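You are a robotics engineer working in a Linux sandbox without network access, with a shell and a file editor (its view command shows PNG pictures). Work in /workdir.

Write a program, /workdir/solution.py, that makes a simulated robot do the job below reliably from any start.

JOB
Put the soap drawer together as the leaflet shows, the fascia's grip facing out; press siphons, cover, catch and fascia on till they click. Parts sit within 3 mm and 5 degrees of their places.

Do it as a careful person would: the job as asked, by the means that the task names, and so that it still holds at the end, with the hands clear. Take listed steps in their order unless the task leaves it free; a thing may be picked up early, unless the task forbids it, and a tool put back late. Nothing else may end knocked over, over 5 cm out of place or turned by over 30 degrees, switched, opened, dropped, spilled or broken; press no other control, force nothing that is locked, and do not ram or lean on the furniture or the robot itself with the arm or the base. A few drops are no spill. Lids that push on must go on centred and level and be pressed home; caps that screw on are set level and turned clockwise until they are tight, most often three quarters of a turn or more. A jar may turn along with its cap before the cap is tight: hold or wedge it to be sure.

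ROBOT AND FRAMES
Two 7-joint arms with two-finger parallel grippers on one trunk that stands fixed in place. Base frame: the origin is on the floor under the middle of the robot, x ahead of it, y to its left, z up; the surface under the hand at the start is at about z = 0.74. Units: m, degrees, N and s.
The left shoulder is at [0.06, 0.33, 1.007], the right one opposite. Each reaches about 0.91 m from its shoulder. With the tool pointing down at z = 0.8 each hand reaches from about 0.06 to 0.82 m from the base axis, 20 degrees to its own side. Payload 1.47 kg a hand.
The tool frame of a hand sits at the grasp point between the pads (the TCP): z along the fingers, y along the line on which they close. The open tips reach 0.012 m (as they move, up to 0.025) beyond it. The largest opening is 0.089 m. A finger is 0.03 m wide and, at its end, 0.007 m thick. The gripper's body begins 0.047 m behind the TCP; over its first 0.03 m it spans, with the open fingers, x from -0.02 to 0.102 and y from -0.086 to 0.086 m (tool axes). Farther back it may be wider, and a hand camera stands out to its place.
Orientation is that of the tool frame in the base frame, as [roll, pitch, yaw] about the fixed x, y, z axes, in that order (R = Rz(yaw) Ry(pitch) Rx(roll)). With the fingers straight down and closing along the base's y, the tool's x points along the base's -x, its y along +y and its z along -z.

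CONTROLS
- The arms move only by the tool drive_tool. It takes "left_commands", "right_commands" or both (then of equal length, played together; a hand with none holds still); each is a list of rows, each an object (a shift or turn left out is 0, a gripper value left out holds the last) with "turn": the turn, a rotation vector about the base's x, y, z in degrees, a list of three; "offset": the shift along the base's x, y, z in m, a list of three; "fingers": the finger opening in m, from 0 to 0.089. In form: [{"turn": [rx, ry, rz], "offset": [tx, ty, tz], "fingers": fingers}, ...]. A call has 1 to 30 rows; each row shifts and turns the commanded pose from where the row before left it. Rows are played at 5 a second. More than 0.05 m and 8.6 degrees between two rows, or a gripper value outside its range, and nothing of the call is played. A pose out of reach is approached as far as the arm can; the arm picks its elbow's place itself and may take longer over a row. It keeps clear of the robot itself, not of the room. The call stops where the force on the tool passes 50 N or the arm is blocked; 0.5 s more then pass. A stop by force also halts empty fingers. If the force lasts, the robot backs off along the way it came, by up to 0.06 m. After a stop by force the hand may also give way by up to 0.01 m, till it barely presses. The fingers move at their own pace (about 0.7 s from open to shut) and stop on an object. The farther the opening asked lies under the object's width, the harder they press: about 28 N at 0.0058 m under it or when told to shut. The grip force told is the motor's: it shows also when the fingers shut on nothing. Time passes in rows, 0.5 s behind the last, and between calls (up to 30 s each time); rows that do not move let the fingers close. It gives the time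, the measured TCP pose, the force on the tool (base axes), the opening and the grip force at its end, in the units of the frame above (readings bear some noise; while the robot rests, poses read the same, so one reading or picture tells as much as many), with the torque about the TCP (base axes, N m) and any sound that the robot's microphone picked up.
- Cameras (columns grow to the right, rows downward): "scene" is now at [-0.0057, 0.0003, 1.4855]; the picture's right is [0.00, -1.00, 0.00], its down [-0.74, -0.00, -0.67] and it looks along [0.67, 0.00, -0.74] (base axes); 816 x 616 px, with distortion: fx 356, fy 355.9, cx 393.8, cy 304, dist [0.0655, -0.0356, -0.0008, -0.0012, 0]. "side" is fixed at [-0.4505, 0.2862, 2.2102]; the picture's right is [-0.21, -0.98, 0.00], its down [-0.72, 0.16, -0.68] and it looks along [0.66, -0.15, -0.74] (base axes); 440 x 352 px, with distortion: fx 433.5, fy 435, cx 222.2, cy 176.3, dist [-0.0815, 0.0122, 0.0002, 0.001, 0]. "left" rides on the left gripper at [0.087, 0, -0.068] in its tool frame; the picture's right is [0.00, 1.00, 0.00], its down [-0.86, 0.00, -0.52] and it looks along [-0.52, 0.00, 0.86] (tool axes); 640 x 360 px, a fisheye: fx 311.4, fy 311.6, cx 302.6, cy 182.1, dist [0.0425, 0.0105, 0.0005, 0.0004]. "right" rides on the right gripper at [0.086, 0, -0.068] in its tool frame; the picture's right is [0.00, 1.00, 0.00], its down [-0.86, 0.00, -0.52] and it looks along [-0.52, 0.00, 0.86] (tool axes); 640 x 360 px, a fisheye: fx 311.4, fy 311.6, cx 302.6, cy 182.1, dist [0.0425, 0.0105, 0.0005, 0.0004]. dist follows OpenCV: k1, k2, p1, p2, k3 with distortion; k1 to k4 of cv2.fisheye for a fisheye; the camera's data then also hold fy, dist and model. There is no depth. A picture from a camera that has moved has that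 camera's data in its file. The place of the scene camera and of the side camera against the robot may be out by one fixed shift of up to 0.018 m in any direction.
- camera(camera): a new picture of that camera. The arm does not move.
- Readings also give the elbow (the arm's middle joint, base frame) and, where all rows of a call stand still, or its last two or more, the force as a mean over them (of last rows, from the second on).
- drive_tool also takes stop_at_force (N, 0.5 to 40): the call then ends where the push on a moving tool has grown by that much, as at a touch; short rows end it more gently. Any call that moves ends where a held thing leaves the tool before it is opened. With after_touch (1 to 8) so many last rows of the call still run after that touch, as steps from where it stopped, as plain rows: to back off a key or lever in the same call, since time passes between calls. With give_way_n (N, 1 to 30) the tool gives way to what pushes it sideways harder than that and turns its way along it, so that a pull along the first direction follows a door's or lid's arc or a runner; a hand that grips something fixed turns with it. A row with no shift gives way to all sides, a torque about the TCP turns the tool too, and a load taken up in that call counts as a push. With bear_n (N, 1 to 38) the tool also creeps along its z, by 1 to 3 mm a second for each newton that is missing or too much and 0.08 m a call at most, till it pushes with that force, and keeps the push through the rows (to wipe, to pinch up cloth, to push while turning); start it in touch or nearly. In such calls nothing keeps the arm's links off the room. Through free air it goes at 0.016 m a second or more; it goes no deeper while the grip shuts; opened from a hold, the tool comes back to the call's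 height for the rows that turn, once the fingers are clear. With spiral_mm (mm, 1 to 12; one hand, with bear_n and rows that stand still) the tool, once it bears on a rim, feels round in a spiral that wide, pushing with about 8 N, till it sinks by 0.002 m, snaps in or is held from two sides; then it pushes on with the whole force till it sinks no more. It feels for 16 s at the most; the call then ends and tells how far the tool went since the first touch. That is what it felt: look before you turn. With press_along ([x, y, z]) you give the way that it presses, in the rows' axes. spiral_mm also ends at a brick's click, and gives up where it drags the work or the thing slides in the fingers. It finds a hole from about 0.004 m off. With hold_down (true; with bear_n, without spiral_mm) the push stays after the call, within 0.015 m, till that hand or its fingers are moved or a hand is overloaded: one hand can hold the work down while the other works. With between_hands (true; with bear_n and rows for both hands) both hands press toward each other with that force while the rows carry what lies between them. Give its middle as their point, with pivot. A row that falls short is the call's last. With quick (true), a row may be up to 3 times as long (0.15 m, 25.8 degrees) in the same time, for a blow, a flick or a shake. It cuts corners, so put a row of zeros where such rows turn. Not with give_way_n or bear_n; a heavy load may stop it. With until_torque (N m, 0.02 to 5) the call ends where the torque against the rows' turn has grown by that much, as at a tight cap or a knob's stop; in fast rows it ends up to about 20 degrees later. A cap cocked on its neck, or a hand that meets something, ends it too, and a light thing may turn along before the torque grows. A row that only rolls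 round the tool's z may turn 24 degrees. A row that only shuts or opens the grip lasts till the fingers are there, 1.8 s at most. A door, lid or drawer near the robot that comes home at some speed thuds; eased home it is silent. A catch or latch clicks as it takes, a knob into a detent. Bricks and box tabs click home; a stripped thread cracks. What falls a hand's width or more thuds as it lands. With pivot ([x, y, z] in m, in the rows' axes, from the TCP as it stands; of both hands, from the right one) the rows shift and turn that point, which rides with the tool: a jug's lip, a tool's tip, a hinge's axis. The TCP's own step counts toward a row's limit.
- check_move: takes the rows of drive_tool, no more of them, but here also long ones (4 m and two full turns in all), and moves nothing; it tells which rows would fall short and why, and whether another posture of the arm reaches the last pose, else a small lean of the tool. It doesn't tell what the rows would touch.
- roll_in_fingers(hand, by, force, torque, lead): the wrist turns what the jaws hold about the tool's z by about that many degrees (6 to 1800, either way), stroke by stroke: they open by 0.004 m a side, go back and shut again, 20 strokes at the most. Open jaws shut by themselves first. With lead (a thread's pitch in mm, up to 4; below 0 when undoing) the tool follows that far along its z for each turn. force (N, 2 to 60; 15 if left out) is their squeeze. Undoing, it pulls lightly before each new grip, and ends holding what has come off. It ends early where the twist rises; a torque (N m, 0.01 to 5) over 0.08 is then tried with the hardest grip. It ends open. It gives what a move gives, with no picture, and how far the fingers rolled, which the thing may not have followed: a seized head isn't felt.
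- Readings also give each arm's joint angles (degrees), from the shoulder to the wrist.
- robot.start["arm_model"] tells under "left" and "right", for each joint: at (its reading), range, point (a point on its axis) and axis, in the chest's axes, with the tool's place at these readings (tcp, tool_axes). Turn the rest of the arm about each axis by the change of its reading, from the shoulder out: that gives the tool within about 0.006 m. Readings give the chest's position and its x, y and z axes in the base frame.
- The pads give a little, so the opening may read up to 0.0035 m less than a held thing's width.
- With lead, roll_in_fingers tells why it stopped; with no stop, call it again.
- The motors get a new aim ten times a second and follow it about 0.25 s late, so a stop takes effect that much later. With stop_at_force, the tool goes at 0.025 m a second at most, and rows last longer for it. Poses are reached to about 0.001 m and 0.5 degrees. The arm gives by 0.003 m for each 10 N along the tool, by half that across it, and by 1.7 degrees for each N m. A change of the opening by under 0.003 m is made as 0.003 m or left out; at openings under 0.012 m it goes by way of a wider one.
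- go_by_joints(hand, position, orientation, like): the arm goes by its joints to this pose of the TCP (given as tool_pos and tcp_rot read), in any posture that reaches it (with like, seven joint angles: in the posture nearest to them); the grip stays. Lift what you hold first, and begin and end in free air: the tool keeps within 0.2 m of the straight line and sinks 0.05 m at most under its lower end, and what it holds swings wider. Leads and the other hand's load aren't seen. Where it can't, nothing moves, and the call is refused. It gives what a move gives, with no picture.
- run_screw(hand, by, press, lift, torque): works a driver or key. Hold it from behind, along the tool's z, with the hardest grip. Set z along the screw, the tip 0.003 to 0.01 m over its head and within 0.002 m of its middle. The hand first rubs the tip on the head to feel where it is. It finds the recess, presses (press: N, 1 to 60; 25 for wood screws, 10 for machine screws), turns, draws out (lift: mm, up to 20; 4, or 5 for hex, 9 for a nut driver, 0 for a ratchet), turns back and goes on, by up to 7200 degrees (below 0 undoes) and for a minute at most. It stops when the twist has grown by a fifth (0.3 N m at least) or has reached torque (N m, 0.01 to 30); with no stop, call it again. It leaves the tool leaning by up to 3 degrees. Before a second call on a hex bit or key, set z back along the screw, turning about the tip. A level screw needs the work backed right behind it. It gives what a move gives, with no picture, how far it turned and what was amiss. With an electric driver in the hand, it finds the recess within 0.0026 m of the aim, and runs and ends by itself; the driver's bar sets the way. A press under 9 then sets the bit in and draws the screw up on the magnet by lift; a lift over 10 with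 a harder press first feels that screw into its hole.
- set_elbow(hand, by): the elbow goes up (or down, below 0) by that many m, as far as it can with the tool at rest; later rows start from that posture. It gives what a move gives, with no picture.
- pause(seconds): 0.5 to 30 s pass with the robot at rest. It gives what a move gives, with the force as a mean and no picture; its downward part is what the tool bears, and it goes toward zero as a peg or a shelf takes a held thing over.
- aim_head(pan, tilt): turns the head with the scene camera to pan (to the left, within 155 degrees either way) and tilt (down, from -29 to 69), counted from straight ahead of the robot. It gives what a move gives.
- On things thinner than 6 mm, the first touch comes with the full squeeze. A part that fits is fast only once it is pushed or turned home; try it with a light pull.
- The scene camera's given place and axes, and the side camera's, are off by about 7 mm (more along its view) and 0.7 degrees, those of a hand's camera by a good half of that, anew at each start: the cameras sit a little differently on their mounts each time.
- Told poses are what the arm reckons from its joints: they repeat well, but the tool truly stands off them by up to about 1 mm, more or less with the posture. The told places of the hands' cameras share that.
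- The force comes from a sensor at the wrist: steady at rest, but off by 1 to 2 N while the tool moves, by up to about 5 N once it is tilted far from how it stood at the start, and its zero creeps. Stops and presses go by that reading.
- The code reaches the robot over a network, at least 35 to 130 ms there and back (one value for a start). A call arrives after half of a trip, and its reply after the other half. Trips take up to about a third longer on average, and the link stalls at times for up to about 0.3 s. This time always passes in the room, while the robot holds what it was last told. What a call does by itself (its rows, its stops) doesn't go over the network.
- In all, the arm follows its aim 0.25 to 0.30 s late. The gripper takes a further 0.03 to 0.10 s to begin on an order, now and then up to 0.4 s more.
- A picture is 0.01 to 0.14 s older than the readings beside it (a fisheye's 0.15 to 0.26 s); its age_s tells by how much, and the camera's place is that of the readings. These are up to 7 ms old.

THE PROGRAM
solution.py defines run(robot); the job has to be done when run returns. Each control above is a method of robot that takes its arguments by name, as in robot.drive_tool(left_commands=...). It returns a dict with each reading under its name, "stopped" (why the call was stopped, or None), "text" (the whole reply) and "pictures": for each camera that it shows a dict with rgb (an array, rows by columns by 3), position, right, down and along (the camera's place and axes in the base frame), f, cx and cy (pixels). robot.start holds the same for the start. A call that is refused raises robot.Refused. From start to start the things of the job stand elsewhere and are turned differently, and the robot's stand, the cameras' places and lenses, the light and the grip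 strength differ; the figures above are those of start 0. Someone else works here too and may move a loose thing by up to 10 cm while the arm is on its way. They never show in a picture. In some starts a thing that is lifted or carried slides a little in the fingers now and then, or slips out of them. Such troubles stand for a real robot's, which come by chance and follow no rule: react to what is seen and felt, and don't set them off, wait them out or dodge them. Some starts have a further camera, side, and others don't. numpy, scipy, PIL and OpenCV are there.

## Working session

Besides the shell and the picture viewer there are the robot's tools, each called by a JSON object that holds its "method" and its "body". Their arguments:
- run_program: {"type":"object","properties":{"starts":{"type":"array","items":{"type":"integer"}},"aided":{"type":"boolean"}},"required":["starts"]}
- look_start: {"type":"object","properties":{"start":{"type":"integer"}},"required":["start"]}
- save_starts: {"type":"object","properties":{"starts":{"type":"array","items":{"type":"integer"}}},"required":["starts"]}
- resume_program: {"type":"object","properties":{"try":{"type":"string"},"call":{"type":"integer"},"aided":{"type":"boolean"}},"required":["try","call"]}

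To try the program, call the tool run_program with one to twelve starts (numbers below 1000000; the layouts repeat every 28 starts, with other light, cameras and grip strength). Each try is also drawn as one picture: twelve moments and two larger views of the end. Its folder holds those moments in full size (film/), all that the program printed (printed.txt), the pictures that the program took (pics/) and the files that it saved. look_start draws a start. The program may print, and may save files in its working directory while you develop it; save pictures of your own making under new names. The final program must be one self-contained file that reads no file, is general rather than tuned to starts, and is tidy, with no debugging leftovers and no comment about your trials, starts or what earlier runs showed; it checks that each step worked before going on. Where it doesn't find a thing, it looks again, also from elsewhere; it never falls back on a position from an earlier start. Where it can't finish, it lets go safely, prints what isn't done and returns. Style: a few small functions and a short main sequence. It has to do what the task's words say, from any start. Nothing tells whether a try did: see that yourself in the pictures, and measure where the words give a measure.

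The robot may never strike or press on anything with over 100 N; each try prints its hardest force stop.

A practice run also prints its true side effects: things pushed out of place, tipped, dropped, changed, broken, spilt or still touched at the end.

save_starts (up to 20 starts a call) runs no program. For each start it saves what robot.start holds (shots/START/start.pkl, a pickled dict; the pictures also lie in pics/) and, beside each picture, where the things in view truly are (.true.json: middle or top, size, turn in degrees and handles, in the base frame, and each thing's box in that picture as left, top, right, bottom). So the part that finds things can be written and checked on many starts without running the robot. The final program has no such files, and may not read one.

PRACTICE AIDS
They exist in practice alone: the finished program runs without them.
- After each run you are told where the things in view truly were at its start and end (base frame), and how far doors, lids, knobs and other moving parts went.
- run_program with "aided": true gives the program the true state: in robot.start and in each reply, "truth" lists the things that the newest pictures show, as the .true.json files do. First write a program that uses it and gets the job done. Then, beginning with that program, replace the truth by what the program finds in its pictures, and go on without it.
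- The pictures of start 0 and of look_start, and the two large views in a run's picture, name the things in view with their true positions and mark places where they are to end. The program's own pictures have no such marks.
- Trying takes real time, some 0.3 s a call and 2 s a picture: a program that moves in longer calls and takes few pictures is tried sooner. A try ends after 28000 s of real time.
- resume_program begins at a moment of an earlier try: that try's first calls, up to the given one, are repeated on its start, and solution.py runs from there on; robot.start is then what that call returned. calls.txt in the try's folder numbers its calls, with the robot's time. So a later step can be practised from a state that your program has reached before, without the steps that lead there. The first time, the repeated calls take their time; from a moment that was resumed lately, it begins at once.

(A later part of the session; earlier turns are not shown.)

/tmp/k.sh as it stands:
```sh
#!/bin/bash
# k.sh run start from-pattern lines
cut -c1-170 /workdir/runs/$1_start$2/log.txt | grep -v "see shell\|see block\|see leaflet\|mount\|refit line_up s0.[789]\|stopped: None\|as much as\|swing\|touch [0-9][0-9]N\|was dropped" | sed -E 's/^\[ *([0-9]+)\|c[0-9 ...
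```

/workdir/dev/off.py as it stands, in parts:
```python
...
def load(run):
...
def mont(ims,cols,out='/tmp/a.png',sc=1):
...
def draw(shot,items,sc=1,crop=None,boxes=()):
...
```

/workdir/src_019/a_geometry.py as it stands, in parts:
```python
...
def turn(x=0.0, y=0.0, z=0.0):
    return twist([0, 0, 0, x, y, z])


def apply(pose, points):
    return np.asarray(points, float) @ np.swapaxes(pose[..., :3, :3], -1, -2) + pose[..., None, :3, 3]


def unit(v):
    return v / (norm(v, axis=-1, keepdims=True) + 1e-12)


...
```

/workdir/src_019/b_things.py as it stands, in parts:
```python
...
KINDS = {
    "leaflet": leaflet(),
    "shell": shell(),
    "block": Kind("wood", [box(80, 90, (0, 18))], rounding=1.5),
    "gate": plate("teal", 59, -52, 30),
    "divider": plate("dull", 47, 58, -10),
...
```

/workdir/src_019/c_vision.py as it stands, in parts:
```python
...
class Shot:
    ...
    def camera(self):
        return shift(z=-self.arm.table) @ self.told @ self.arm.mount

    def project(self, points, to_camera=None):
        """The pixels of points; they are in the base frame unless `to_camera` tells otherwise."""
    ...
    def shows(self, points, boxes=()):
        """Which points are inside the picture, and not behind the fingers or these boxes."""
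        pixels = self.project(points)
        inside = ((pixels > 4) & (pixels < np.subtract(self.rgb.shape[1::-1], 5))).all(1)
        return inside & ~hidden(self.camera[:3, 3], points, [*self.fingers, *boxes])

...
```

{"method": "run_program", "body": {"starts": [110,130,131,136,137,138,139,140,141,142,143,144], "aided": true}}

```text
start 110: the program ran to its end; ended at 1265 s after 526 calls; force stops 1, the hardest at 50 N; side effects: none; picture: runs/019_start110/film.png
truly, at the start (base frame, m): soap drawer shell middle [0.594, -0.002, 0.766], turned -168.0 degrees; liquid gate middle [0.63, 0.245, 0.778], turned -69.0 degrees; prewash divider middle [0.671, 0.261, 0.778], turned -69.0 degrees; blue siphon middle [0.805, 0.125, 0.75], turned -120.0 degrees; green siphon middle [0.415, -0.031, 0.752], turned -22.0 degrees; softener cover middle [0.558, -0.319, 0.753], turned 52.0 degrees; release catch middle [0.571, -0.22, 0.749], turned -101.0 degrees; drawer fascia middle [0.782, 0.289, 0.751], turned 104.0 degrees; soap drawer leaflet middle [0.832, -0.168, 0.873], turned -93.0 degrees
truly, at the end (base frame, m): soap drawer shell middle [0.595, -0.011, 0.766], turned -169.0 degrees; liquid gate middle [0.654, -0.042, 0.778], turned 11.0 degrees; prewash divider middle [0.538, -0.024, 0.778], turned 11.0 degrees; blue siphon middle [0.805, 0.125, 0.75], turned -120.0 degrees; green siphon middle [0.415, -0.031, 0.752], turned -22.0 degrees; softener cover middle [0.558, -0.319, 0.753], turned 52.0 degrees; release catch middle [0.571, -0.22, 0.749], turned -101.0 degrees; drawer fascia middle [0.782, 0.289, 0.751], turned 104.0 degrees
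Trying again, as the divider was dropped for practice.
Trying again, as the fingers missed the divider.
Trying again, as the divider is not where it was.
Trying again, as the gate was dropped for practice.
Trying again, as the gate slipped out of the fingers.
Trying again, as the gate does not sit in the fingers as it should.
Trying again, as the gate slipped out of the fingers.
Trying again, as the gate slipped out of the fingers.
The soap drawer is together.

start 130: the program ran to its end; ended at 994 s after 501 calls; force stops 0; side effects: none; picture: runs/019_start130/film.png
truly, at the start (base frame, m): soap drawer shell middle [0.522, 0.023, 0.766], turned 2.0 degrees; liquid gate middle [0.689, 0.284, 0.778], turned -128.0 degrees; prewash divider middle [0.723, 0.256, 0.778], turned -128.0 degrees; blue siphon middle [0.693, 0.148, 0.75], turned -25.0 degrees; green siphon middle [0.775, 0.046, 0.752], turned 79.0 degrees; softener cover middle [0.719, -0.13, 0.753], turned -137.0 degrees; release catch middle [0.555, -0.181, 0.749], turned -106.0 degrees; drawer fascia middle [0.559, 0.272, 0.751], turned 86.0 degrees; slotted block middle [0.706, 0.27, 0.749], turned -38.0 degrees
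truly, at the end (base frame, m): soap drawer shell middle [0.524, 0.025, 0.766], turned 2.0 degrees; liquid gate middle [0.47, 0.065, 0.778], turned -178.0 degrees; prewash divider middle [0.582, 0.029, 0.778], turned -178.0 degrees; blue siphon middle [0.66, 0.508, 0.75], turned -48.0 degrees; green siphon middle [0.775, 0.046, 0.752], turned 79.0 degrees; softener cover middle [0.719, -0.13, 0.753], turned -137.0 degrees; release catch middle [0.555, -0.181, 0.749], turned -106.0 degrees; drawer fascia middle [0.559, 0.272, 0.751], turned 86.0 degrees; slotted block middle [0.622, 0.554, 0.749], turned -52.0 degrees
Trying again, as the divider was dropped for practice.
Trying again, as the left hand did not arrive: stopped in row 8 (left hand): the force on the tool changed by as much as was asked; the commanded pose now lies on the row's line, as far along as the tool got.
Trying again, as the left hand did not arrive: stopped in row 8 (left hand): the force on the tool changed by as much as was asked; the commanded pose now lies on the row's line, as far along as the tool got.
Trying again, as the left hand did not arrive: stopped in row 8 (left hand): the force on the tool changed by as much as was asked; the commanded pose now lies on the row's line, as far along as the tool got.
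Trying again, as the left hand did not arrive: stopped in row 8 (left hand): the force on the tool changed by as much as was asked; the commanded pose now lies on the row's line, as far along as the tool got.
Trying again, as the left hand did not arrive: stopped in row 8 (left hand): the force on the tool changed by as much as was asked; the commanded pose now lies on the row's line, as far along as the tool got.
Trying again, as the left hand did not arrive: stopped in row 8 (left hand): the force on the tool changed by as much as was asked; the commanded pose now lies on the row's line, as far along as the tool got.
Trying again, as the left hand did not arrive: stopped in row 8 (left hand): the force on the tool changed by as much as was asked; the commanded pose now lies on the row's line, as far along as the tool got.
Trying again, as the gate was dropped for practice.
The soap drawer is together.

start 131: the program ran to its end; ended at 461 s after 226 calls; force stops 0; side effects: none; picture: runs/019_start131/film.png
truly, at the start (base frame, m): soap drawer shell middle [0.51, -0.05, 0.766], turned 118.0 degrees; liquid gate middle [0.589, 0.239, 0.778], turned -84.0 degrees; prewash divider middle [0.633, 0.244, 0.778], turned -84.0 degrees; blue siphon middle [0.53, 0.158, 0.75], turned -172.0 degrees; green siphon middle [0.711, -0.145, 0.752], turned -48.0 degrees; softener cover middle [0.738, -0.038, 0.753], turned 95.0 degrees; release catch middle [0.525, -0.264, 0.749], turned -37.0 degrees; drawer fascia middle [0.774, 0.25, 0.751], turned 89.0 degrees; slotted block middle [0.611, 0.242, 0.749], turned 6.0 degrees
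truly, at the end (base frame, m): soap drawer shell middle [0.509, -0.051, 0.766], turned 119.0 degrees; liquid gate middle [0.497, -0.117, 0.778], turned -61.0 degrees; prewash divider middle [0.479, -0.001, 0.778], turned 119.0 degrees; blue siphon middle [0.53, 0.158, 0.75], turned -172.0 degrees; green siphon middle [0.711, -0.145, 0.752], turned -48.0 degrees; softener cover middle [0.738, -0.038, 0.753], turned 95.0 degrees; release catch middle [0.525, -0.264, 0.749], turned -37.0 degrees; drawer fascia middle [0.774, 0.25, 0.751], turned 89.0 degrees
Trying again, as the divider was dropped for practice.
Trying again, as the gate was dropped for practice.
Trying again, as the left hand finds no clear way.
The soap drawer is together.

start 136: the program ran to its end; ended at 566 s after 306 calls; force stops 0; side effects: none; picture: runs/019_start136/film.png
truly, at the start (base frame, m): soap drawer shell middle [0.582, -0.058, 0.766], turned 103.0 degrees; liquid gate middle [0.675, 0.278, 0.778], turned -120.0 degrees; prewash divider middle [0.713, 0.257, 0.778], turned -120.0 degrees; blue siphon middle [0.69, 0.127, 0.75], turned 76.0 degrees; green siphon middle [0.532, -0.28, 0.752], turned 178.0 degrees; softener cover middle [0.418, -0.272, 0.753], turned 152.0 degrees; release catch middle [0.656, -0.261, 0.749], turned -57.0 degrees; drawer fascia middle [0.904, 0.201, 0.751], turned -98.0 degrees; slotted block middle [0.694, 0.268, 0.749], turned -30.0 degrees
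truly, at the end (base frame, m): soap drawer shell middle [0.493, 0.003, 0.766], turned 103.0 degrees; liquid gate middle [0.463, -0.057, 0.778], turned 103.0 degrees; prewash divider middle [0.478, 0.059, 0.778], turned 103.0 degrees; blue siphon middle [0.69, 0.127, 0.75], turned 76.0 degrees; green siphon middle [0.532, -0.28, 0.752], turned 178.0 degrees; softener cover middle [0.418, -0.272, 0.753], turned 152.0 degrees; release catch middle [0.656, -0.261, 0.749], turned -57.0 degrees; drawer fascia middle [0.904, 0.201, 0.751], turned -98.0 degrees
Trying again, as the divider was dropped for practice.
Trying again, as the divider slipped out of the fingers.
Trying again, as the gate was dropped for practice.
Trying again, as the gate is not where it was.
The soap drawer is together.

start 137: the program ran to its end; ended at 461 s after 242 calls; force stops 0; side effects: none; picture: runs/019_start137/film.png
truly, at the start (base frame, m): soap drawer shell middle [0.588, -0.006, 0.766], turned -109.0 degrees; liquid gate middle [0.59, 0.255, 0.778], turned -117.0 degrees; prewash divider middle [0.629, 0.235, 0.778], turned -117.0 degrees; blue siphon middle [0.368, 0.084, 0.75], turned -98.0 degrees; green siphon middle [0.476, -0.297, 0.752], turned -167.0 degrees; softener cover middle [0.664, -0.256, 0.753], turned -85.0 degrees; release catch middle [0.659, -0.371, 0.749], turned 96.0 degrees; drawer fascia middle [0.896, 0.195, 0.751], turned 49.0 degrees; slotted block middle [0.609, 0.245, 0.749], turned -27.0 degrees
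truly, at the end (base frame, m): soap drawer shell middle [0.529, -0.027, 0.766], turned -109.0 degrees; liquid gate middle [0.586, 0.009, 0.778], turned -109.0 degrees; prewash divider middle [0.512, -0.082, 0.778], turned 71.0 degrees; blue siphon middle [0.368, 0.084, 0.75], turned -98.0 degrees; green siphon middle [0.476, -0.297, 0.752], turned -167.0 degrees; softener cover middle [0.664, -0.256, 0.753], turned -85.0 degrees; release catch middle [0.659, -0.371, 0.749], turned 96.0 degrees; drawer fascia middle [0.896, 0.195, 0.751], turned 49.0 degrees
Trying again, as the divider did not end in its seat.
Trying again, as the gate was dropped for practice.
The soap drawer is together.

start 138: the program ran to its end; ended at 597 s after 290 calls; force stops 0; side effects: none; picture: runs/019_start138/film.png
truly, at the start (base frame, m): soap drawer shell middle [0.594, -0.002, 0.766], turned -168.0 degrees; liquid gate middle [0.63, 0.245, 0.778], turned -69.0 degrees; prewash divider middle [0.671, 0.261, 0.778], turned -69.0 degrees; blue siphon middle [0.805, 0.125, 0.75], turned -120.0 degrees; green siphon middle [0.415, -0.031, 0.752], turned -22.0 degrees; softener cover middle [0.558, -0.319, 0.753], turned 52.0 degrees; release catch middle [0.571, -0.22, 0.749], turned -101.0 degrees; drawer fascia middle [0.782, 0.289, 0.751], turned 104.0 degrees
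truly, at the end (base frame, m): soap drawer shell middle [0.591, -0.003, 0.766], turned -168.0 degrees; liquid gate middle [0.651, -0.034, 0.778], turned -168.0 degrees; prewash divider middle [0.534, -0.018, 0.778], turned -168.0 degrees; blue siphon middle [0.805, 0.125, 0.75], turned -120.0 degrees; green siphon middle [0.415, -0.031, 0.752], turned -22.0 degrees; softener cover middle [0.558, -0.319, 0.753], turned 52.0 degrees; release catch middle [0.571, -0.22, 0.749], turned -101.0 degrees; drawer fascia middle [0.782, 0.289, 0.751], turned 104.0 degrees
Trying again, as the divider was dropped for practice.
Trying again, as the gate was dropped for practice.
The soap drawer is together.

start 139: the program ran to its end; ended at 704 s after 338 calls; force stops 0; side effects: none; picture: runs/019_start139/film.png
truly, at the start (base frame, m): soap drawer shell middle [0.626, -0.004, 0.766], turned -85.0 degrees; liquid gate middle [0.555, 0.272, 0.778], turned -92.0 degrees; prewash divider middle [0.599, 0.27, 0.778], turned -92.0 degrees; blue siphon middle [0.594, 0.364, 0.75], turned 147.0 degrees; green siphon middle [0.7, -0.217, 0.752], turned -174.0 degrees; softener cover middle [0.341, -0.081, 0.753], turned 138.0 degrees; release catch middle [0.68, -0.316, 0.749], turned -116.0 degrees; drawer fascia middle [0.846, 0.336, 0.751], turned -76.0 degrees; slotted block middle [0.577, 0.271, 0.749], turned -2.0 degrees
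truly, at the end (base frame, m): soap drawer shell middle [0.336, -0.336, 0.766], turned -73.0 degrees; liquid gate middle [0.36, -0.274, 0.778], turned 107.0 degrees; prewash divider middle [0.355, -0.391, 0.778], turned 107.0 degrees; blue siphon middle [0.594, 0.364, 0.75], turned 147.0 degrees; green siphon middle [0.7, -0.217, 0.752], turned -174.0 degrees; softener cover middle [0.341, -0.081, 0.753], turned 138.0 degrees; release catch middle [0.68, -0.316, 0.749], turned -116.0 degrees; drawer fascia middle [0.846, 0.336, 0.751], turned -76.0 degrees; slotted block middle [0.577, 0.271, 0.749], turned -2.0 degrees
Trying again, as the divider was dropped for practice.
Trying again, as the divider is not where it was.
Trying again, as something is in the way of the divider.
Trying again, as the gate was dropped for practice.
The soap drawer is together.

start 140: the program ran to its end; ended at 1110 s after 605 calls; force stops 0; side effects: none; picture: runs/019_start140/film.png
truly, at the start (base frame, m): soap drawer shell middle [0.674, 0.087, 0.766], turned 92.0 degrees; liquid gate middle [0.599, 0.267, 0.778], turned -97.0 degrees; prewash divider middle [0.642, 0.262, 0.778], turned -97.0 degrees; blue siphon middle [0.543, -0.101, 0.75], turned 121.0 degrees; green siphon middle [0.587, -0.224, 0.752], turned 93.0 degrees; softener cover middle [0.73, -0.239, 0.753], turned -70.0 degrees; release catch middle [0.628, -0.114, 0.749], turned -177.0 degrees; drawer fascia middle [0.84, 0.292, 0.751], turned 91.0 degrees; slotted block middle [0.62, 0.264, 0.749], turned -7.0 degrees
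truly, at the end (base frame, m): soap drawer shell middle [0.491, 0.06, 0.766], turned 92.0 degrees; liquid gate middle [0.346, -0.152, 0.743], turned 126.0 degrees; prewash divider middle [0.487, 0.118, 0.778], turned 92.0 degrees; blue siphon middle [0.543, -0.101, 0.75], turned 121.0 degrees; green siphon middle [0.587, -0.224, 0.752], turned 93.0 degrees; softener cover middle [0.73, -0.239, 0.753], turned -70.0 degrees; release catch middle [0.628, -0.114, 0.749], turned -177.0 degrees; drawer fascia middle [0.84, 0.292, 0.751], turned 91.0 degrees; slotted block middle [0.62, 0.264, 0.749], turned -7.0 degrees
Trying again, as the divider was dropped for practice.
Trying again, as the gate was dropped for practice.
Trying again, as the gate does not sit in the fingers as it should.
Trying again, as the gate does not sit in the fingers as it should.
Trying again, as the gate does not sit in the fingers as it should.
Trying again, as the gate does not sit in the fingers as it should.
Trying again, as the gate does not sit in the fingers as it should.
Trying again, as the gate does not sit in the fingers as it should.
Trying again, as the gate does not sit in the fingers as it should.
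Trying again, as the gate does not sit in the fingers as it should.
Trying again, as the gate does not sit in the fingers as it should.
Trying again, as the gate does not sit in the fingers as it should.
Stopping, as the gate could not be put in place.
Not home: gate

start 141: the program ran to its end; ended at 841 s after 398 calls; force stops 0; side effects: none; picture: runs/019_start141/film.png
truly, at the start (base frame, m): soap drawer shell middle [0.695, 0.049, 0.766], turned -150.0 degrees; liquid gate middle [0.542, 0.285, 0.778], turned -60.0 degrees; prewash divider middle [0.58, 0.307, 0.778], turned -60.0 degrees; blue siphon middle [0.72, 0.388, 0.75], turned -27.0 degrees; green siphon middle [0.694, -0.229, 0.752], turned 177.0 degrees; softener cover middle [0.574, -0.219, 0.753], turned -118.0 degrees; release catch middle [0.477, 0.043, 0.749], turned 16.0 degrees; drawer fascia middle [0.908, 0.33, 0.751], turned -21.0 degrees
truly, at the end (base frame, m): soap drawer shell middle [0.414, -0.083, 0.766], turned -120.0 degrees; liquid gate middle [0.476, -0.059, 0.778], turned 60.0 degrees; prewash divider middle [0.387, -0.134, 0.778], turned 60.0 degrees; blue siphon middle [0.72, 0.388, 0.75], turned -27.0 degrees; green siphon middle [0.694, -0.229, 0.752], turned 177.0 degrees; softener cover middle [0.574, -0.219, 0.753], turned -118.0 degrees; release catch middle [0.477, 0.043, 0.749], turned 16.0 degrees; drawer fascia middle [0.908, 0.33, 0.751], turned -21.0 degrees; slotted block middle [0.561, 0.296, 0.749], turned 30.0 degrees
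Trying again, as the divider did not end in its seat.
Trying again, as the fingers missed the divider.
Trying again, as the left hand did not arrive: it fell short.
Trying again, as the left hand did not arrive: it fell short.
Trying again, as the gate was dropped for practice.
The soap drawer is together.

start 142: the program ran to its end; ended at 421 s after 227 calls; force stops 0; side effects: none; picture: runs/019_start142/film.png
truly, at the start (base frame, m): soap drawer shell middle [0.648, -0.031, 0.766], turned -86.0 degrees; liquid gate middle [0.656, 0.279, 0.778], turned -99.0 degrees; prewash divider middle [0.699, 0.272, 0.778], turned -99.0 degrees; blue siphon middle [0.447, 0.137, 0.75], turned 97.0 degrees; green siphon middle [0.609, -0.234, 0.752], turned 138.0 degrees; softener cover middle [0.402, 0.04, 0.753], turned 37.0 degrees; release catch middle [0.52, -0.226, 0.749], turned -70.0 degrees; drawer fascia middle [0.639, 0.151, 0.751], turned -164.0 degrees; slotted block middle [0.677, 0.275, 0.749], turned -9.0 degrees; soap drawer leaflet middle [0.903, -0.081, 0.873], turned -88.0 degrees
truly, at the end (base frame, m): soap drawer shell middle [0.41, 0.329, 0.766], turned -86.0 degrees; liquid gate middle [0.448, 0.384, 0.778], turned -86.0 degrees; prewash divider middle [0.417, 0.271, 0.778], turned -86.0 degrees; blue siphon middle [0.447, 0.137, 0.75], turned 97.0 degrees; green siphon middle [0.609, -0.234, 0.752], turned 138.0 degrees; softener cover middle [0.402, 0.04, 0.753], turned 37.0 degrees; release catch middle [0.52, -0.226, 0.749], turned -70.0 degrees; drawer fascia middle [0.639, 0.151, 0.751], turned -164.0 degrees
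Trying again, as the divider was dropped for practice.
Trying again, as the gate was dropped for practice.
The soap drawer is together.

start 143: the program ran to its end; ended at 625 s after 335 calls; force stops 0; side effects: none; picture: runs/019_start143/film.png
truly, at the start (base frame, m): soap drawer shell middle [0.516, 0.068, 0.766], turned 66.0 degrees; liquid gate middle [0.592, 0.283, 0.778], turned -109.0 degrees; prewash divider middle [0.633, 0.269, 0.778], turned -109.0 degrees; blue siphon middle [0.643, 0.397, 0.75], turned 125.0 degrees; green siphon middle [0.453, -0.18, 0.752], turned -118.0 degrees; softener cover middle [0.622, -0.172, 0.753], turned -69.0 degrees; release catch middle [0.586, -0.332, 0.749], turned -27.0 degrees; drawer fascia middle [0.817, 0.316, 0.751], turned -40.0 degrees; slotted block middle [0.612, 0.276, 0.749], turned -19.0 degrees
truly, at the end (base frame, m): soap drawer shell middle [0.436, 0.119, 0.766], turned 66.0 degrees; liquid gate middle [0.377, 0.088, 0.778], turned -114.0 degrees; prewash divider middle [0.458, 0.173, 0.778], turned 66.0 degrees; blue siphon middle [0.643, 0.397, 0.75], turned 125.0 degrees; green siphon middle [0.453, -0.18, 0.752], turned -118.0 degrees; softener cover middle [0.622, -0.172, 0.753], turned -69.0 degrees; release catch middle [0.586, -0.332, 0.749], turned -27.0 degrees; drawer fascia middle [0.817, 0.316, 0.751], turned -40.0 degrees; slotted block middle [0.626, 0.289, 0.749], turned -31.0 degrees
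Trying again, as the divider did not end in its seat.
Trying again, as the shell is not where it was.
Trying again, as the divider does not sit in the fingers as it should.
Trying again, as the gate was dropped for practice.
Trying again, as the fingers missed the gate.
The soap drawer is together.

start 144: the program ran to its end; ended at 1032 s after 361 calls; force stops 0; side effects: none; picture: runs/019_start144/film.png
truly, at the start (base frame, m): soap drawer shell middle [0.519, -0.038, 0.766], turned 152.0 degrees; liquid gate middle [0.578, 0.24, 0.778], turned -111.0 degrees; prewash divider middle [0.619, 0.225, 0.778], turned -111.0 degrees; blue siphon middle [0.736, 0.251, 0.75], turned -22.0 degrees; green siphon middle [0.492, -0.23, 0.752], turned 98.0 degrees; softener cover middle [0.726, -0.109, 0.753], turned -147.0 degrees; release catch middle [0.708, -0.243, 0.749], turned 91.0 degrees; drawer fascia middle [0.768, 0.074, 0.751], turned 67.0 degrees
truly, at the end (base frame, m): soap drawer shell middle [0.482, -0.03, 0.766], turned 92.0 degrees; liquid gate middle [0.576, 0.241, 0.778], turned -111.0 degrees; prewash divider middle [0.58, 0.23, 0.781], turned 154.0 degrees; blue siphon middle [0.736, 0.251, 0.75], turned -22.0 degrees; green siphon middle [0.492, -0.23, 0.752], turned 98.0 degrees; softener cover middle [0.726, -0.109, 0.753], turned -147.0 degrees; release catch middle [0.707, -0.243, 0.749], turned 90.0 degrees; drawer fascia middle [0.768, 0.074, 0.751], turned 67.0 degrees; slotted block middle [0.599, 0.232, 0.749], turned -21.0 degrees
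Trying again, as the divider was dropped for practice.
Trying again, as the divider is not where it was.
Trying again, as the divider is not where it was.
Stopping, as the divider could not be put in place.
Not home: divider, gate
```

```bash
cd /workdir; cut -c1-175 runs/019_start130/log.txt | sed -E 's/^\[ *([0-9]+)\|c[0-9]+\|(p[0-9-]+)\] +/\1 \2 /; s/ +/ /g' | awk '/DROPPED divider/{p=1} p' | grep -v "see shell\|see leaflet\|poor hold\|see cover\|see catch\|see fascia\|see green\|see blue\|refit line_up\|swing" | head -64
```

```text
141 p13 DROPPED divider (636.5 96.7 160.7 | 180.0 -0.1 71.9)
141 p13 !! Failed: the divider was dropped for practice
168 p16 see block s0.78/1.08 t0 (706.7 270.9 9) y51 sure true(706 270 9 y-38 t0)
168 p16 see divider s0.68/0.68 t90 (736.1 141.6 3) y-63 sure true(737 142 3 y117 t88)
175 p17 see block s0.74/1.04 t0 (704.9 272.2 9) y51 sure true(706 270 9 y-38 t0)
175 p17 see divider s0.66/0.96 t90 (736.3 141.5 3) y-64 sure true(737 142 3 y117 t88)
175 p17 DRAG divider left (736.0 142.0 30.3 | 180.0 0.0 -74.5) [0. 0.] [-58.1 275.7]
187 p17 touch 4N True z 31.9 left 26.7 
200 p18 see block [] sure true(653 494 9 y-55 t0)
200 p18 see divider s0.65/0.95 t90 (681.6 412.1 3) y-61 sure true(683 412 3 y118 t88)
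200 p18 INSERT divider l c2.4 lean 28>62 w28 g0.7 at(580,28)
219 p19 !! Failed: the left hand did not arrive: stopped in row 8 (left hand): the force on the tool changed by as much as was asked; the commanded pose now lies on the
253 p22 see block [] sure true(653 494 9 y-55 t0)
253 p22 see divider s0.77/0.77 t90 (686.7 408.1 3) y-62 sure true(688 408 3 y118 t88)
262 p23 see block [] sure true(653 494 9 y-55 t0)
262 p23 see divider s0.66/0.96 t90 (686.9 408.3 3) y-62 sure true(688 408 3 y118 t88)
262 p23 INSERT divider l c2.6 lean 35>55 w28 g0.9 at(580,28)
276 p24 !! Failed: the left hand did not arrive: stopped in row 8 (left hand): the force on the tool changed by as much as was asked; the commanded pose now lies on the
310 p27 see block [] sure true(653 495 9 y-55 t0)
310 p27 see divider s0.73/0.73 t90 (689.5 405.8 3) y-61 sure true(691 406 3 y119 t88)
318 p28 see block [] sure true(653 495 9 y-55 t0)
318 p28 see divider s0.61/0.91 t90 (689.3 405.8 3) y-62 sure true(691 406 3 y119 t88)
318 p28 INSERT divider l c2.0 lean 28>62 w28 g0.7 at(581,28)
333 p29 !! Failed: the left hand did not arrive: stopped in row 8 (left hand): the force on the tool changed by as much as was asked; the commanded pose now lies on the
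367 p32 see block [] sure true(653 495 9 y-55 t0)
367 p32 see divider s0.76/0.76 t90 (691.8 404.3 3) y-60 sure true(693 404 3 y120 t88)
376 p33 see block [] sure true(653 495 9 y-55 t0)
376 p33 see divider s0.59/0.89 t90 (691.5 404.1 3) y-60 sure true(693 404 3 y120 t88)
376 p33 DRAG divider left (691.0 404.0 30.3 | 180.0 0.0 83.3) [0. 0.] [-15.8 48.5]
388 p33 touch 4N True z 31.4 left 26.2 
395 p34 see block [] sure true(639 526 9 y-55 t0)
395 p34 see divider s0.67/0.97 t90 (678.5 447.6 3) y-59 sure true(681 448 3 y121 t88)
395 p34 INSERT divider l c2.0 lean 28>62 w28 g0.7 at(581,28)
408 p35 !! Failed: the left hand did not arrive: stopped in row 8 (left hand): the force on the tool changed by as much as was asked; the commanded pose now lies on the
444 p38 see block [] sure true(639 526 9 y-55 t0)
444 p38 see divider s0.74/0.74 t90 (682.5 445.0 3) y-56 sure true(684 445 3 y123 t88)
452 p39 see block [] sure true(639 526 9 y-55 t0)
452 p39 see divider s0.55/0.85 t90 (682.1 444.8 3) y-56 sure true(684 445 3 y123 t88)
452 p39 INSERT divider l c2.0 lean 28>62 w28 g0.7 at(580,28)
466 p40 !! Failed: the left hand did not arrive: stopped in row 8 (left hand): the force on the tool changed by as much as was asked; the commanded pose now lies on the
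502 p43 see block [] sure true(639 526 9 y-55 t0)
502 p43 see divider s0.75/0.75 t90 (684.7 443.2 3) y-55 sure true(686 443 3 y125 t88)
510 p44 see block [] sure true(639 526 9 y-55 t0)
510 p44 see divider s0.62/0.92 t90 (684.3 442.9 3) y-55 sure true(686 443 3 y125 t88)
510 p44 INSERT divider l c2.0 lean 28>62 w28 g0.7 at(581,28)
522 p45 !! Failed: the left hand did not arrive: stopped in row 8 (left hand): the force on the tool changed by as much as was asked; the commanded pose now lies on the
556 p48 see block [] sure true(639 526 9 y-55 t0)
556 p48 see divider s0.75/0.75 t90 (687.9 440.9 3) y-54 sure true(689 441 3 y126 t88)
564 p49 see block [] sure true(639 526 9 y-55 t0)
564 p49 see divider s0.59/0.89 t90 (687.6 440.7 3) y-54 sure true(689 441 3 y126 t88)
564 p49 DRAG divider left (688.0 441.0 30.3 | 180.0 0.0 80.0) [0. 0.] [-18.5 47.5]
576 p49 touch 4N True z 31.4 left 26.2 
583 p50 see block [] sure true(623 554 9 y-52 t0)
583 p50 see divider s0.64/0.94 t90 (672.1 483.7 3) y-53 sure true(674 484 3 y127 t88)
583 p50 INSERT divider l c2.0 lean 28>62 w28 g0.7 at(580,28)
594 p51 !! Failed: the left hand did not arrive: stopped in row 8 (left hand): the force on the tool changed by as much as was asked; the commanded pose now lies on the
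630 p54 see block [] sure true(623 554 9 y-52 t0)
630 p54 see divider s0.75/0.75 t90 (676.7 481.2 3) y-51 sure true(678 481 3 y129 t88)
637 p55 see block [] sure true(623 554 9 y-52 t0)
637 p55 see divider s0.58/0.88 t90 (676.8 481.3 3) y-51 sure true(678 481 3 y129 t88)
637 p55 INSERT divider l c2.0 lean 28>62 w28 g0.7 at(580,28)
653 p56 touch 3N True z 29.2 left 6.1 
666 p57 hold divider w28.1 s 0.37 d [-4.7 -0.6 1.9] [ 0.7 0.3 -0.5] est(581 29 91 t0) true(583 29 91 y-176 t2)
669 p57 touch 7N True z 115.3 from goal [ 0.1 0. 27. ] 
```

```bash
cd /workdir; /tmp/k.sh 019 144 "DROPPED divider" 90 | grep -v "poor hold\|see cover\|see catch\|see fascia\|see green\|see blue" | head -40; echo; cut -c1-175 runs/019_start140/log.txt | sed -E 's/^\[ *([0-9]+)\|c[0-9]+\|(p[0-9-]+)\] +/\1 \2 /; s/ +/ /g' | awk '/DROPPED gate/{p=1} p' | grep -v "see shell\|see block" | head -24; echo; grep -B7 -A3 "limit at 50" runs/019_start110/log.txt | cut -c1-170 | grep -v "see block"
```

```text
156 p13 DROPPED divider (566.2 108.8 159.8 | -179.8 0.3 -15.0)
183 p16 see divider [] true(580 230 41 y154 t90)
197 p17 see divider s0.31/0.61 t0 (585.4 237.9 39) y65 sure true(580 230 41 y154 t90)
214 p18 see divider s0.22/0.52 t0 (585.8 237.8 39) y64 sure true(580 230 41 y154 t90)
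224 p19 see ANY divider s0.42/0.36 t111 | s0.38/0.32 t58 | s0.30/0.24 t79 | s0.29/0.23 t97 (709.2 117.8 32) y39 sure true(580 230 41 y154 t90)
224 p19 MOVE divider l c5.2 lean 29>29 w47 g4.1 at(396,148)
250 p20 !! Failed: the divider is not where it was
282 p23 see divider [] true(580 230 41 y154 t90)
296 p24 see divider s0.24/0.24 t90 (556.8 81.9 24) y-25 sure true(580 230 41 y154 t90)
310 p25 see ANY divider s0.30/0.30 t90 | s0.26/0.26 t90 | s0.22/0.22 t90 | s0.21/0.21 t90 (555.4 -36.6 27) y63 sure true(580 230 41 y154 t90)
340 p26 see ANY divider s0.27/0.27 t90 | s0.18/0.18 t90 (555.7 -35.4 27) y62 sure true(580 230 41 y154 t90)
340 p26 SURVEY 90
397 p30 see gate s0.42/0.72 t0 (573.9 241.7 39) y71 sure true(576 241 38 y-111 t4)
397 p30 see divider s0.43/0.73 t0 (584.6 236.4 39) y64 sure true(580 230 41 y154 t90)
437 p31 see divider s0.33/0.63 t0 (586.4 234.9 39) y68 sure true(580 230 41 y154 t90)
445 p32 see divider s0.31/0.61 t0 (585.6 236.3 39) y66 sure true(580 230 41 y154 t90)
445 p32 INSERT divider l c0.5 lean 0>0 w28 g0.0 at(467,-14)
453 p33 !! Failed: the divider is not where it was
481 p36 see divider [] true(580 230 41 y154 t90)
490 p37 see divider s0.27/0.57 t0 (585.6 237.1 39) y63 sure true(580 230 41 y154 t90)
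499 p38 see ANY divider s0.49/0.43 t104 | s0.44/0.38 t110 | s0.43/0.37 t104 | s0.42/0.36 t97 (725.8 98.5 19) y5 sure true(580 230 41 y154 t90)
523 p39 see ANY divider s0.65/0.59 t101 | s0.59/0.53 t95 | s0.57/0.51 t87 | s0.56/0.50 t88 (845.9 -41.3 16) y23 sure true(580 230 41 y154 t90)
523 p39 DRAG divider right (831.4 -46.4 37.6 | -163.8 37.1 -115.6) [0. 0.] [ -73.4 -293.3]
560 p39 touch 4N True z 21.0 left 8.4 
573 p40 see divider [] sure true(580 230 41 y154 t90)
582 p41 see divider [] sure true(580 230 41 y154 t90)
590 p42 see ANY divider [] sure true(580 230 41 y154 t90)
590 p42 SURVEY 90
633 p46 see gate s0.39/0.69 t0 (574.0 242.1 39) y72 sure true(576 241 38 y-111 t4)
633 p46 see divider s0.46/0.76 t0 (584.8 236.8 39) y65 sure true(580 230 41 y154 t90)
672 p47 see divider s0.22/0.22 t90 (539.4 92.0 24) y-22 sure true(580 230 41 y154 t90)
685 p48 see divider s0.22/0.22 t90 (613.6 50.6 24) y-28 sure true(580 230 41 y154 t90)
700 p49 see ANY divider s0.62/0.56 t107 (547.1 225.4 23) y-172 sure true(580 230 41 y154 t90)
721 p50 see ANY divider s0.21/0.21 t90 | s0.21/0.21 t90 | s0.27/0.21 t106 | s0.27/0.21 t148 (568.0 197.7 24) y165 sure true(580 230 41 y154 t90)
757 p51 see divider s0.24/0.24 t90 (869.8 60.8 24) y-88 sure true(580 230 41 y154 t90)
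764 p52 see divider s0.24/0.24 t90 | s0.23/0.23 t90 | s0.21/0.21 t90 (870.3 -60.1 24) y-88 sure true(580 230 41 y154 t90)
778 p53 see ANY divider s0.33/0.33 t90 | s0.25/0.25 t90 | s0.31/0.25 t98 | s0.19/0.19 t90 (869.6 -187.9 24) y-89 sure true(580 230 41 y154 t90)
804 p54 see ANY divider s0.26/0.26 t90 | s0.22/0.22 t90 | s0.20/0.20 t90 | s0.19/0.19 t90 (869.6 -197.2 24) y-89 sure true(580 230 41 y154 t90)
830 p55 see divider s0.21/0.21 t0 (467.0 -12.4 39) y164 sure true(580 230 41 y154 t90)
841 p56 see divider [] sure true(580 230 41 y154 t90)

299 p26 DROPPED gate (527.3 98.4 160.1 | -179.9 0.0 2.0)
299 p26 !! Failed: the gate was dropped for practice
326 p29 see gate [] true(511 205 3 y-156 t88)
340 p30 see gate s0.33/0.33 t90 | s0.21/0.21 t90 | s0.21/0.21 t90 (521.2 184.1 3) y24 sure true(511 205 3 y-156 t88)
357 p31 see ANY gate s0.63/0.57 t88 (511.6 206.9 1) y-156 sure true(511 205 3 y-156 t88)
357 p31 MOVE gate l c5.8 lean 13>15 w28 g0.4 at(320,-167)
395 p32 touch 3N True z 26.4 left 5.5 
410 p32 touch 3N True z 28.5 left 1.7 
416 p33 see gate s0.70/1.00 t90 (350.2 -151.5 3) y120 sure true(348 -151 3 y120 t88)
416 p33 INSERT gate r c4.0 lean 35>55 w28 g0.9 at(450,6)
439 p34 touch 3N True z 27.2 left 4.1 
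449 p35 poor hold s0.14
449 p35 poor hold s0.11
449 p35 poor hold s0.09
449 p35 poor hold s0.10
449 p35 poor hold s0.10
449 p35 !! Failed: the gate does not sit in the fingers as it should
460 p35 touch 3N True z 29.7 left 3.2 
483 p38 see gate s0.70/0.70 t90 (350.4 -151.5 3) y120 sure true(349 -152 3 y120 t88)
496 p39 see gate s0.56/0.86 t90 (349.8 -150.9 3) y121 sure true(349 -152 3 y120 t88)
496 p39 INSERT gate r c3.8 lean 35>55 w28 g0.9 at(452,6)
510 p40 touch 3N True z 27.3 left 4.2 
521 p41 poor hold s0.13
521 p41 poor hold s0.11

[672|c250|p44]   see divider s0.42/0.42 t90 | s0.29/0.29 t90 (585.6 181.7 3) y8 sure true(584 183 11 y7 t95)
[680|c254|p45]   see divider s0.29/0.59 t90 (586.4 182.4 3) y10 sure true(584 183 11 y7 t95)
[696|c260|p46]   see ANY divider s0.63/0.57 t95 (585.0 181.8 10) y7 sure true(584 183 11 y7 t95)
[696|c260|p46] DRAG divider left (585.0 182.0 37.3 | 180.0 -0.0 15.7) [0. 0.] [-86.6  24.5]
[726|c265|p46]   touch 4N True z 39.4 left 27.1 
[729|c266|p46]     left drive_tool stopped: stopped in row 10 (left hand): the force on the tool passed its limit at 50 N (the readings are from after the 
[733|c271|p47]   see divider s0.77/0.77 t90 (555.7 186.6 3) y35 sure true(554 187 3 y35 t88)
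```

```bash
cd /workdir; grep -A14 "^#26[56] " runs/019_start110/replies.txt | grep -v "^right\|joint\|elbow\|chest\|head" | cut -c1-330 | head -24; cd dev; python3 - <<'EOF'
exec(open('/workdir/dev/off.py').read())
ims=[]
for run,i in(('019_start140',35),('019_start130',57)):
    s=load(run)[i]; name,hold=s.log['held']
    ims.append(draw(s,[(KINDS[name],s.tool@hold)],2,(600,440)))
S=load('019_start144'); ims.append(cv2.resize(S[17].rgb[30:250,170:470],None,fx=2,fy=2)); 
s=S[52]; ims.append(cv2.resize(s.rgb,(600,338)))
mont(ims,2,'/tmp/a.png')
EOF
ls /workdir/pics | head
```

```text
#265 left drive_tool {'left_commands': 28, 'stop_at_force': 4}
clock: 726.2
left_tool_pos: [0.5852, 0.1823, 0.7794]
left_tcp_rot: [179.9, 0.0, -15.7]
left_wrist_force: [0.0, -0.4, 0.8]
left_ft_torque: [0.06, -0.01, -0.01]
left_width: 0.0
left_grip_force: 19.9
--
#266 left drive_tool {'left_commands': 12, 'bear_n': 5, 'press_along': [0, 0, -1]}
clock: 728.8
left_tool_pos: [0.5308, 0.1973, 0.7758]
left_tcp_rot: [180.0, -0.3, -15.6]
left_wrist_force: [-0.3, -0.8, -0.1]
left_ft_torque: [0.13, -0.03, -0.01]
left_width: 0.0
left_grip_force: 0.0
```

View /tmp/a.png

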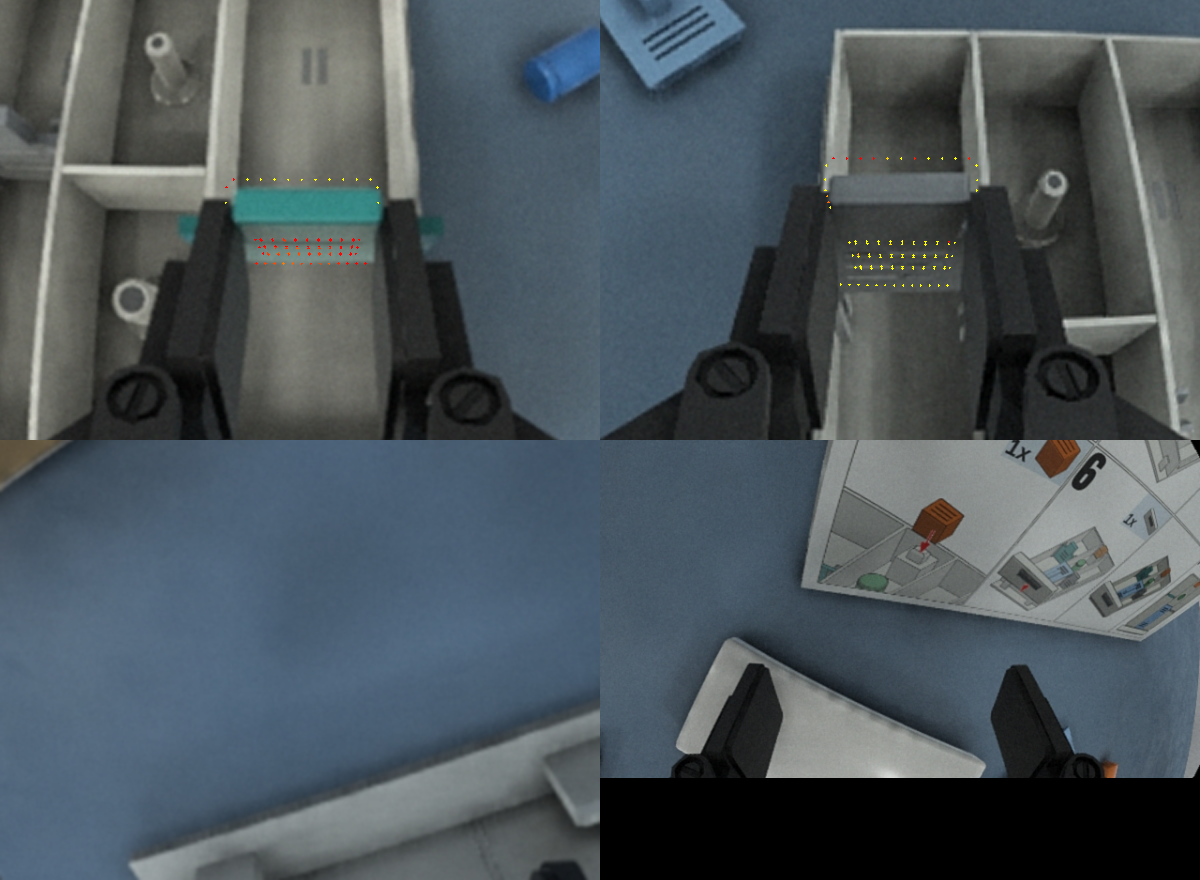

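```bash
cd /workdir/dev; python3 - <<'EOF'
exec(open('/workdir/dev/off.py').read())
best=[]
for run in ('019_start144','019_start139'):
  for s in load(run):
    if 'leaflet' not in s.log['poses']: continue
    p=s.log['poses']['leaflet']@turn(x=-30)
    pts=apply(p,[(x,0,z) for x in(-200,0,200) for z in(160,230,300)])
    c=apply(p,[(0,0,230)])[0]; d=s.camera[:3,3]-c
    best.append((s.shows(pts).sum()*100+100*abs(unit(d)@p[:3,1])-norm(d)/8,s,p))
best.sort(key=lambda b:-b[0]); ims=[]
for _,s,p in best[:2]:
    u,v=np.meshgrid(np.arange(-225,225,0.6),np.arange(315,-5,-0.6))
    px=s.project(apply(p,np.stack([u.ravel(),0*u.ravel(),v.ravel()],1))).reshape(*u.shape,2).astype(np.float32)
    ims.append(cv2.remap(s.rgb,px[...,0],px[...,1],cv2.INTER_CUBIC)*1.2)
mont(ims,2,'/tmp/a.png')
EOF
```

```text
(no output)
```

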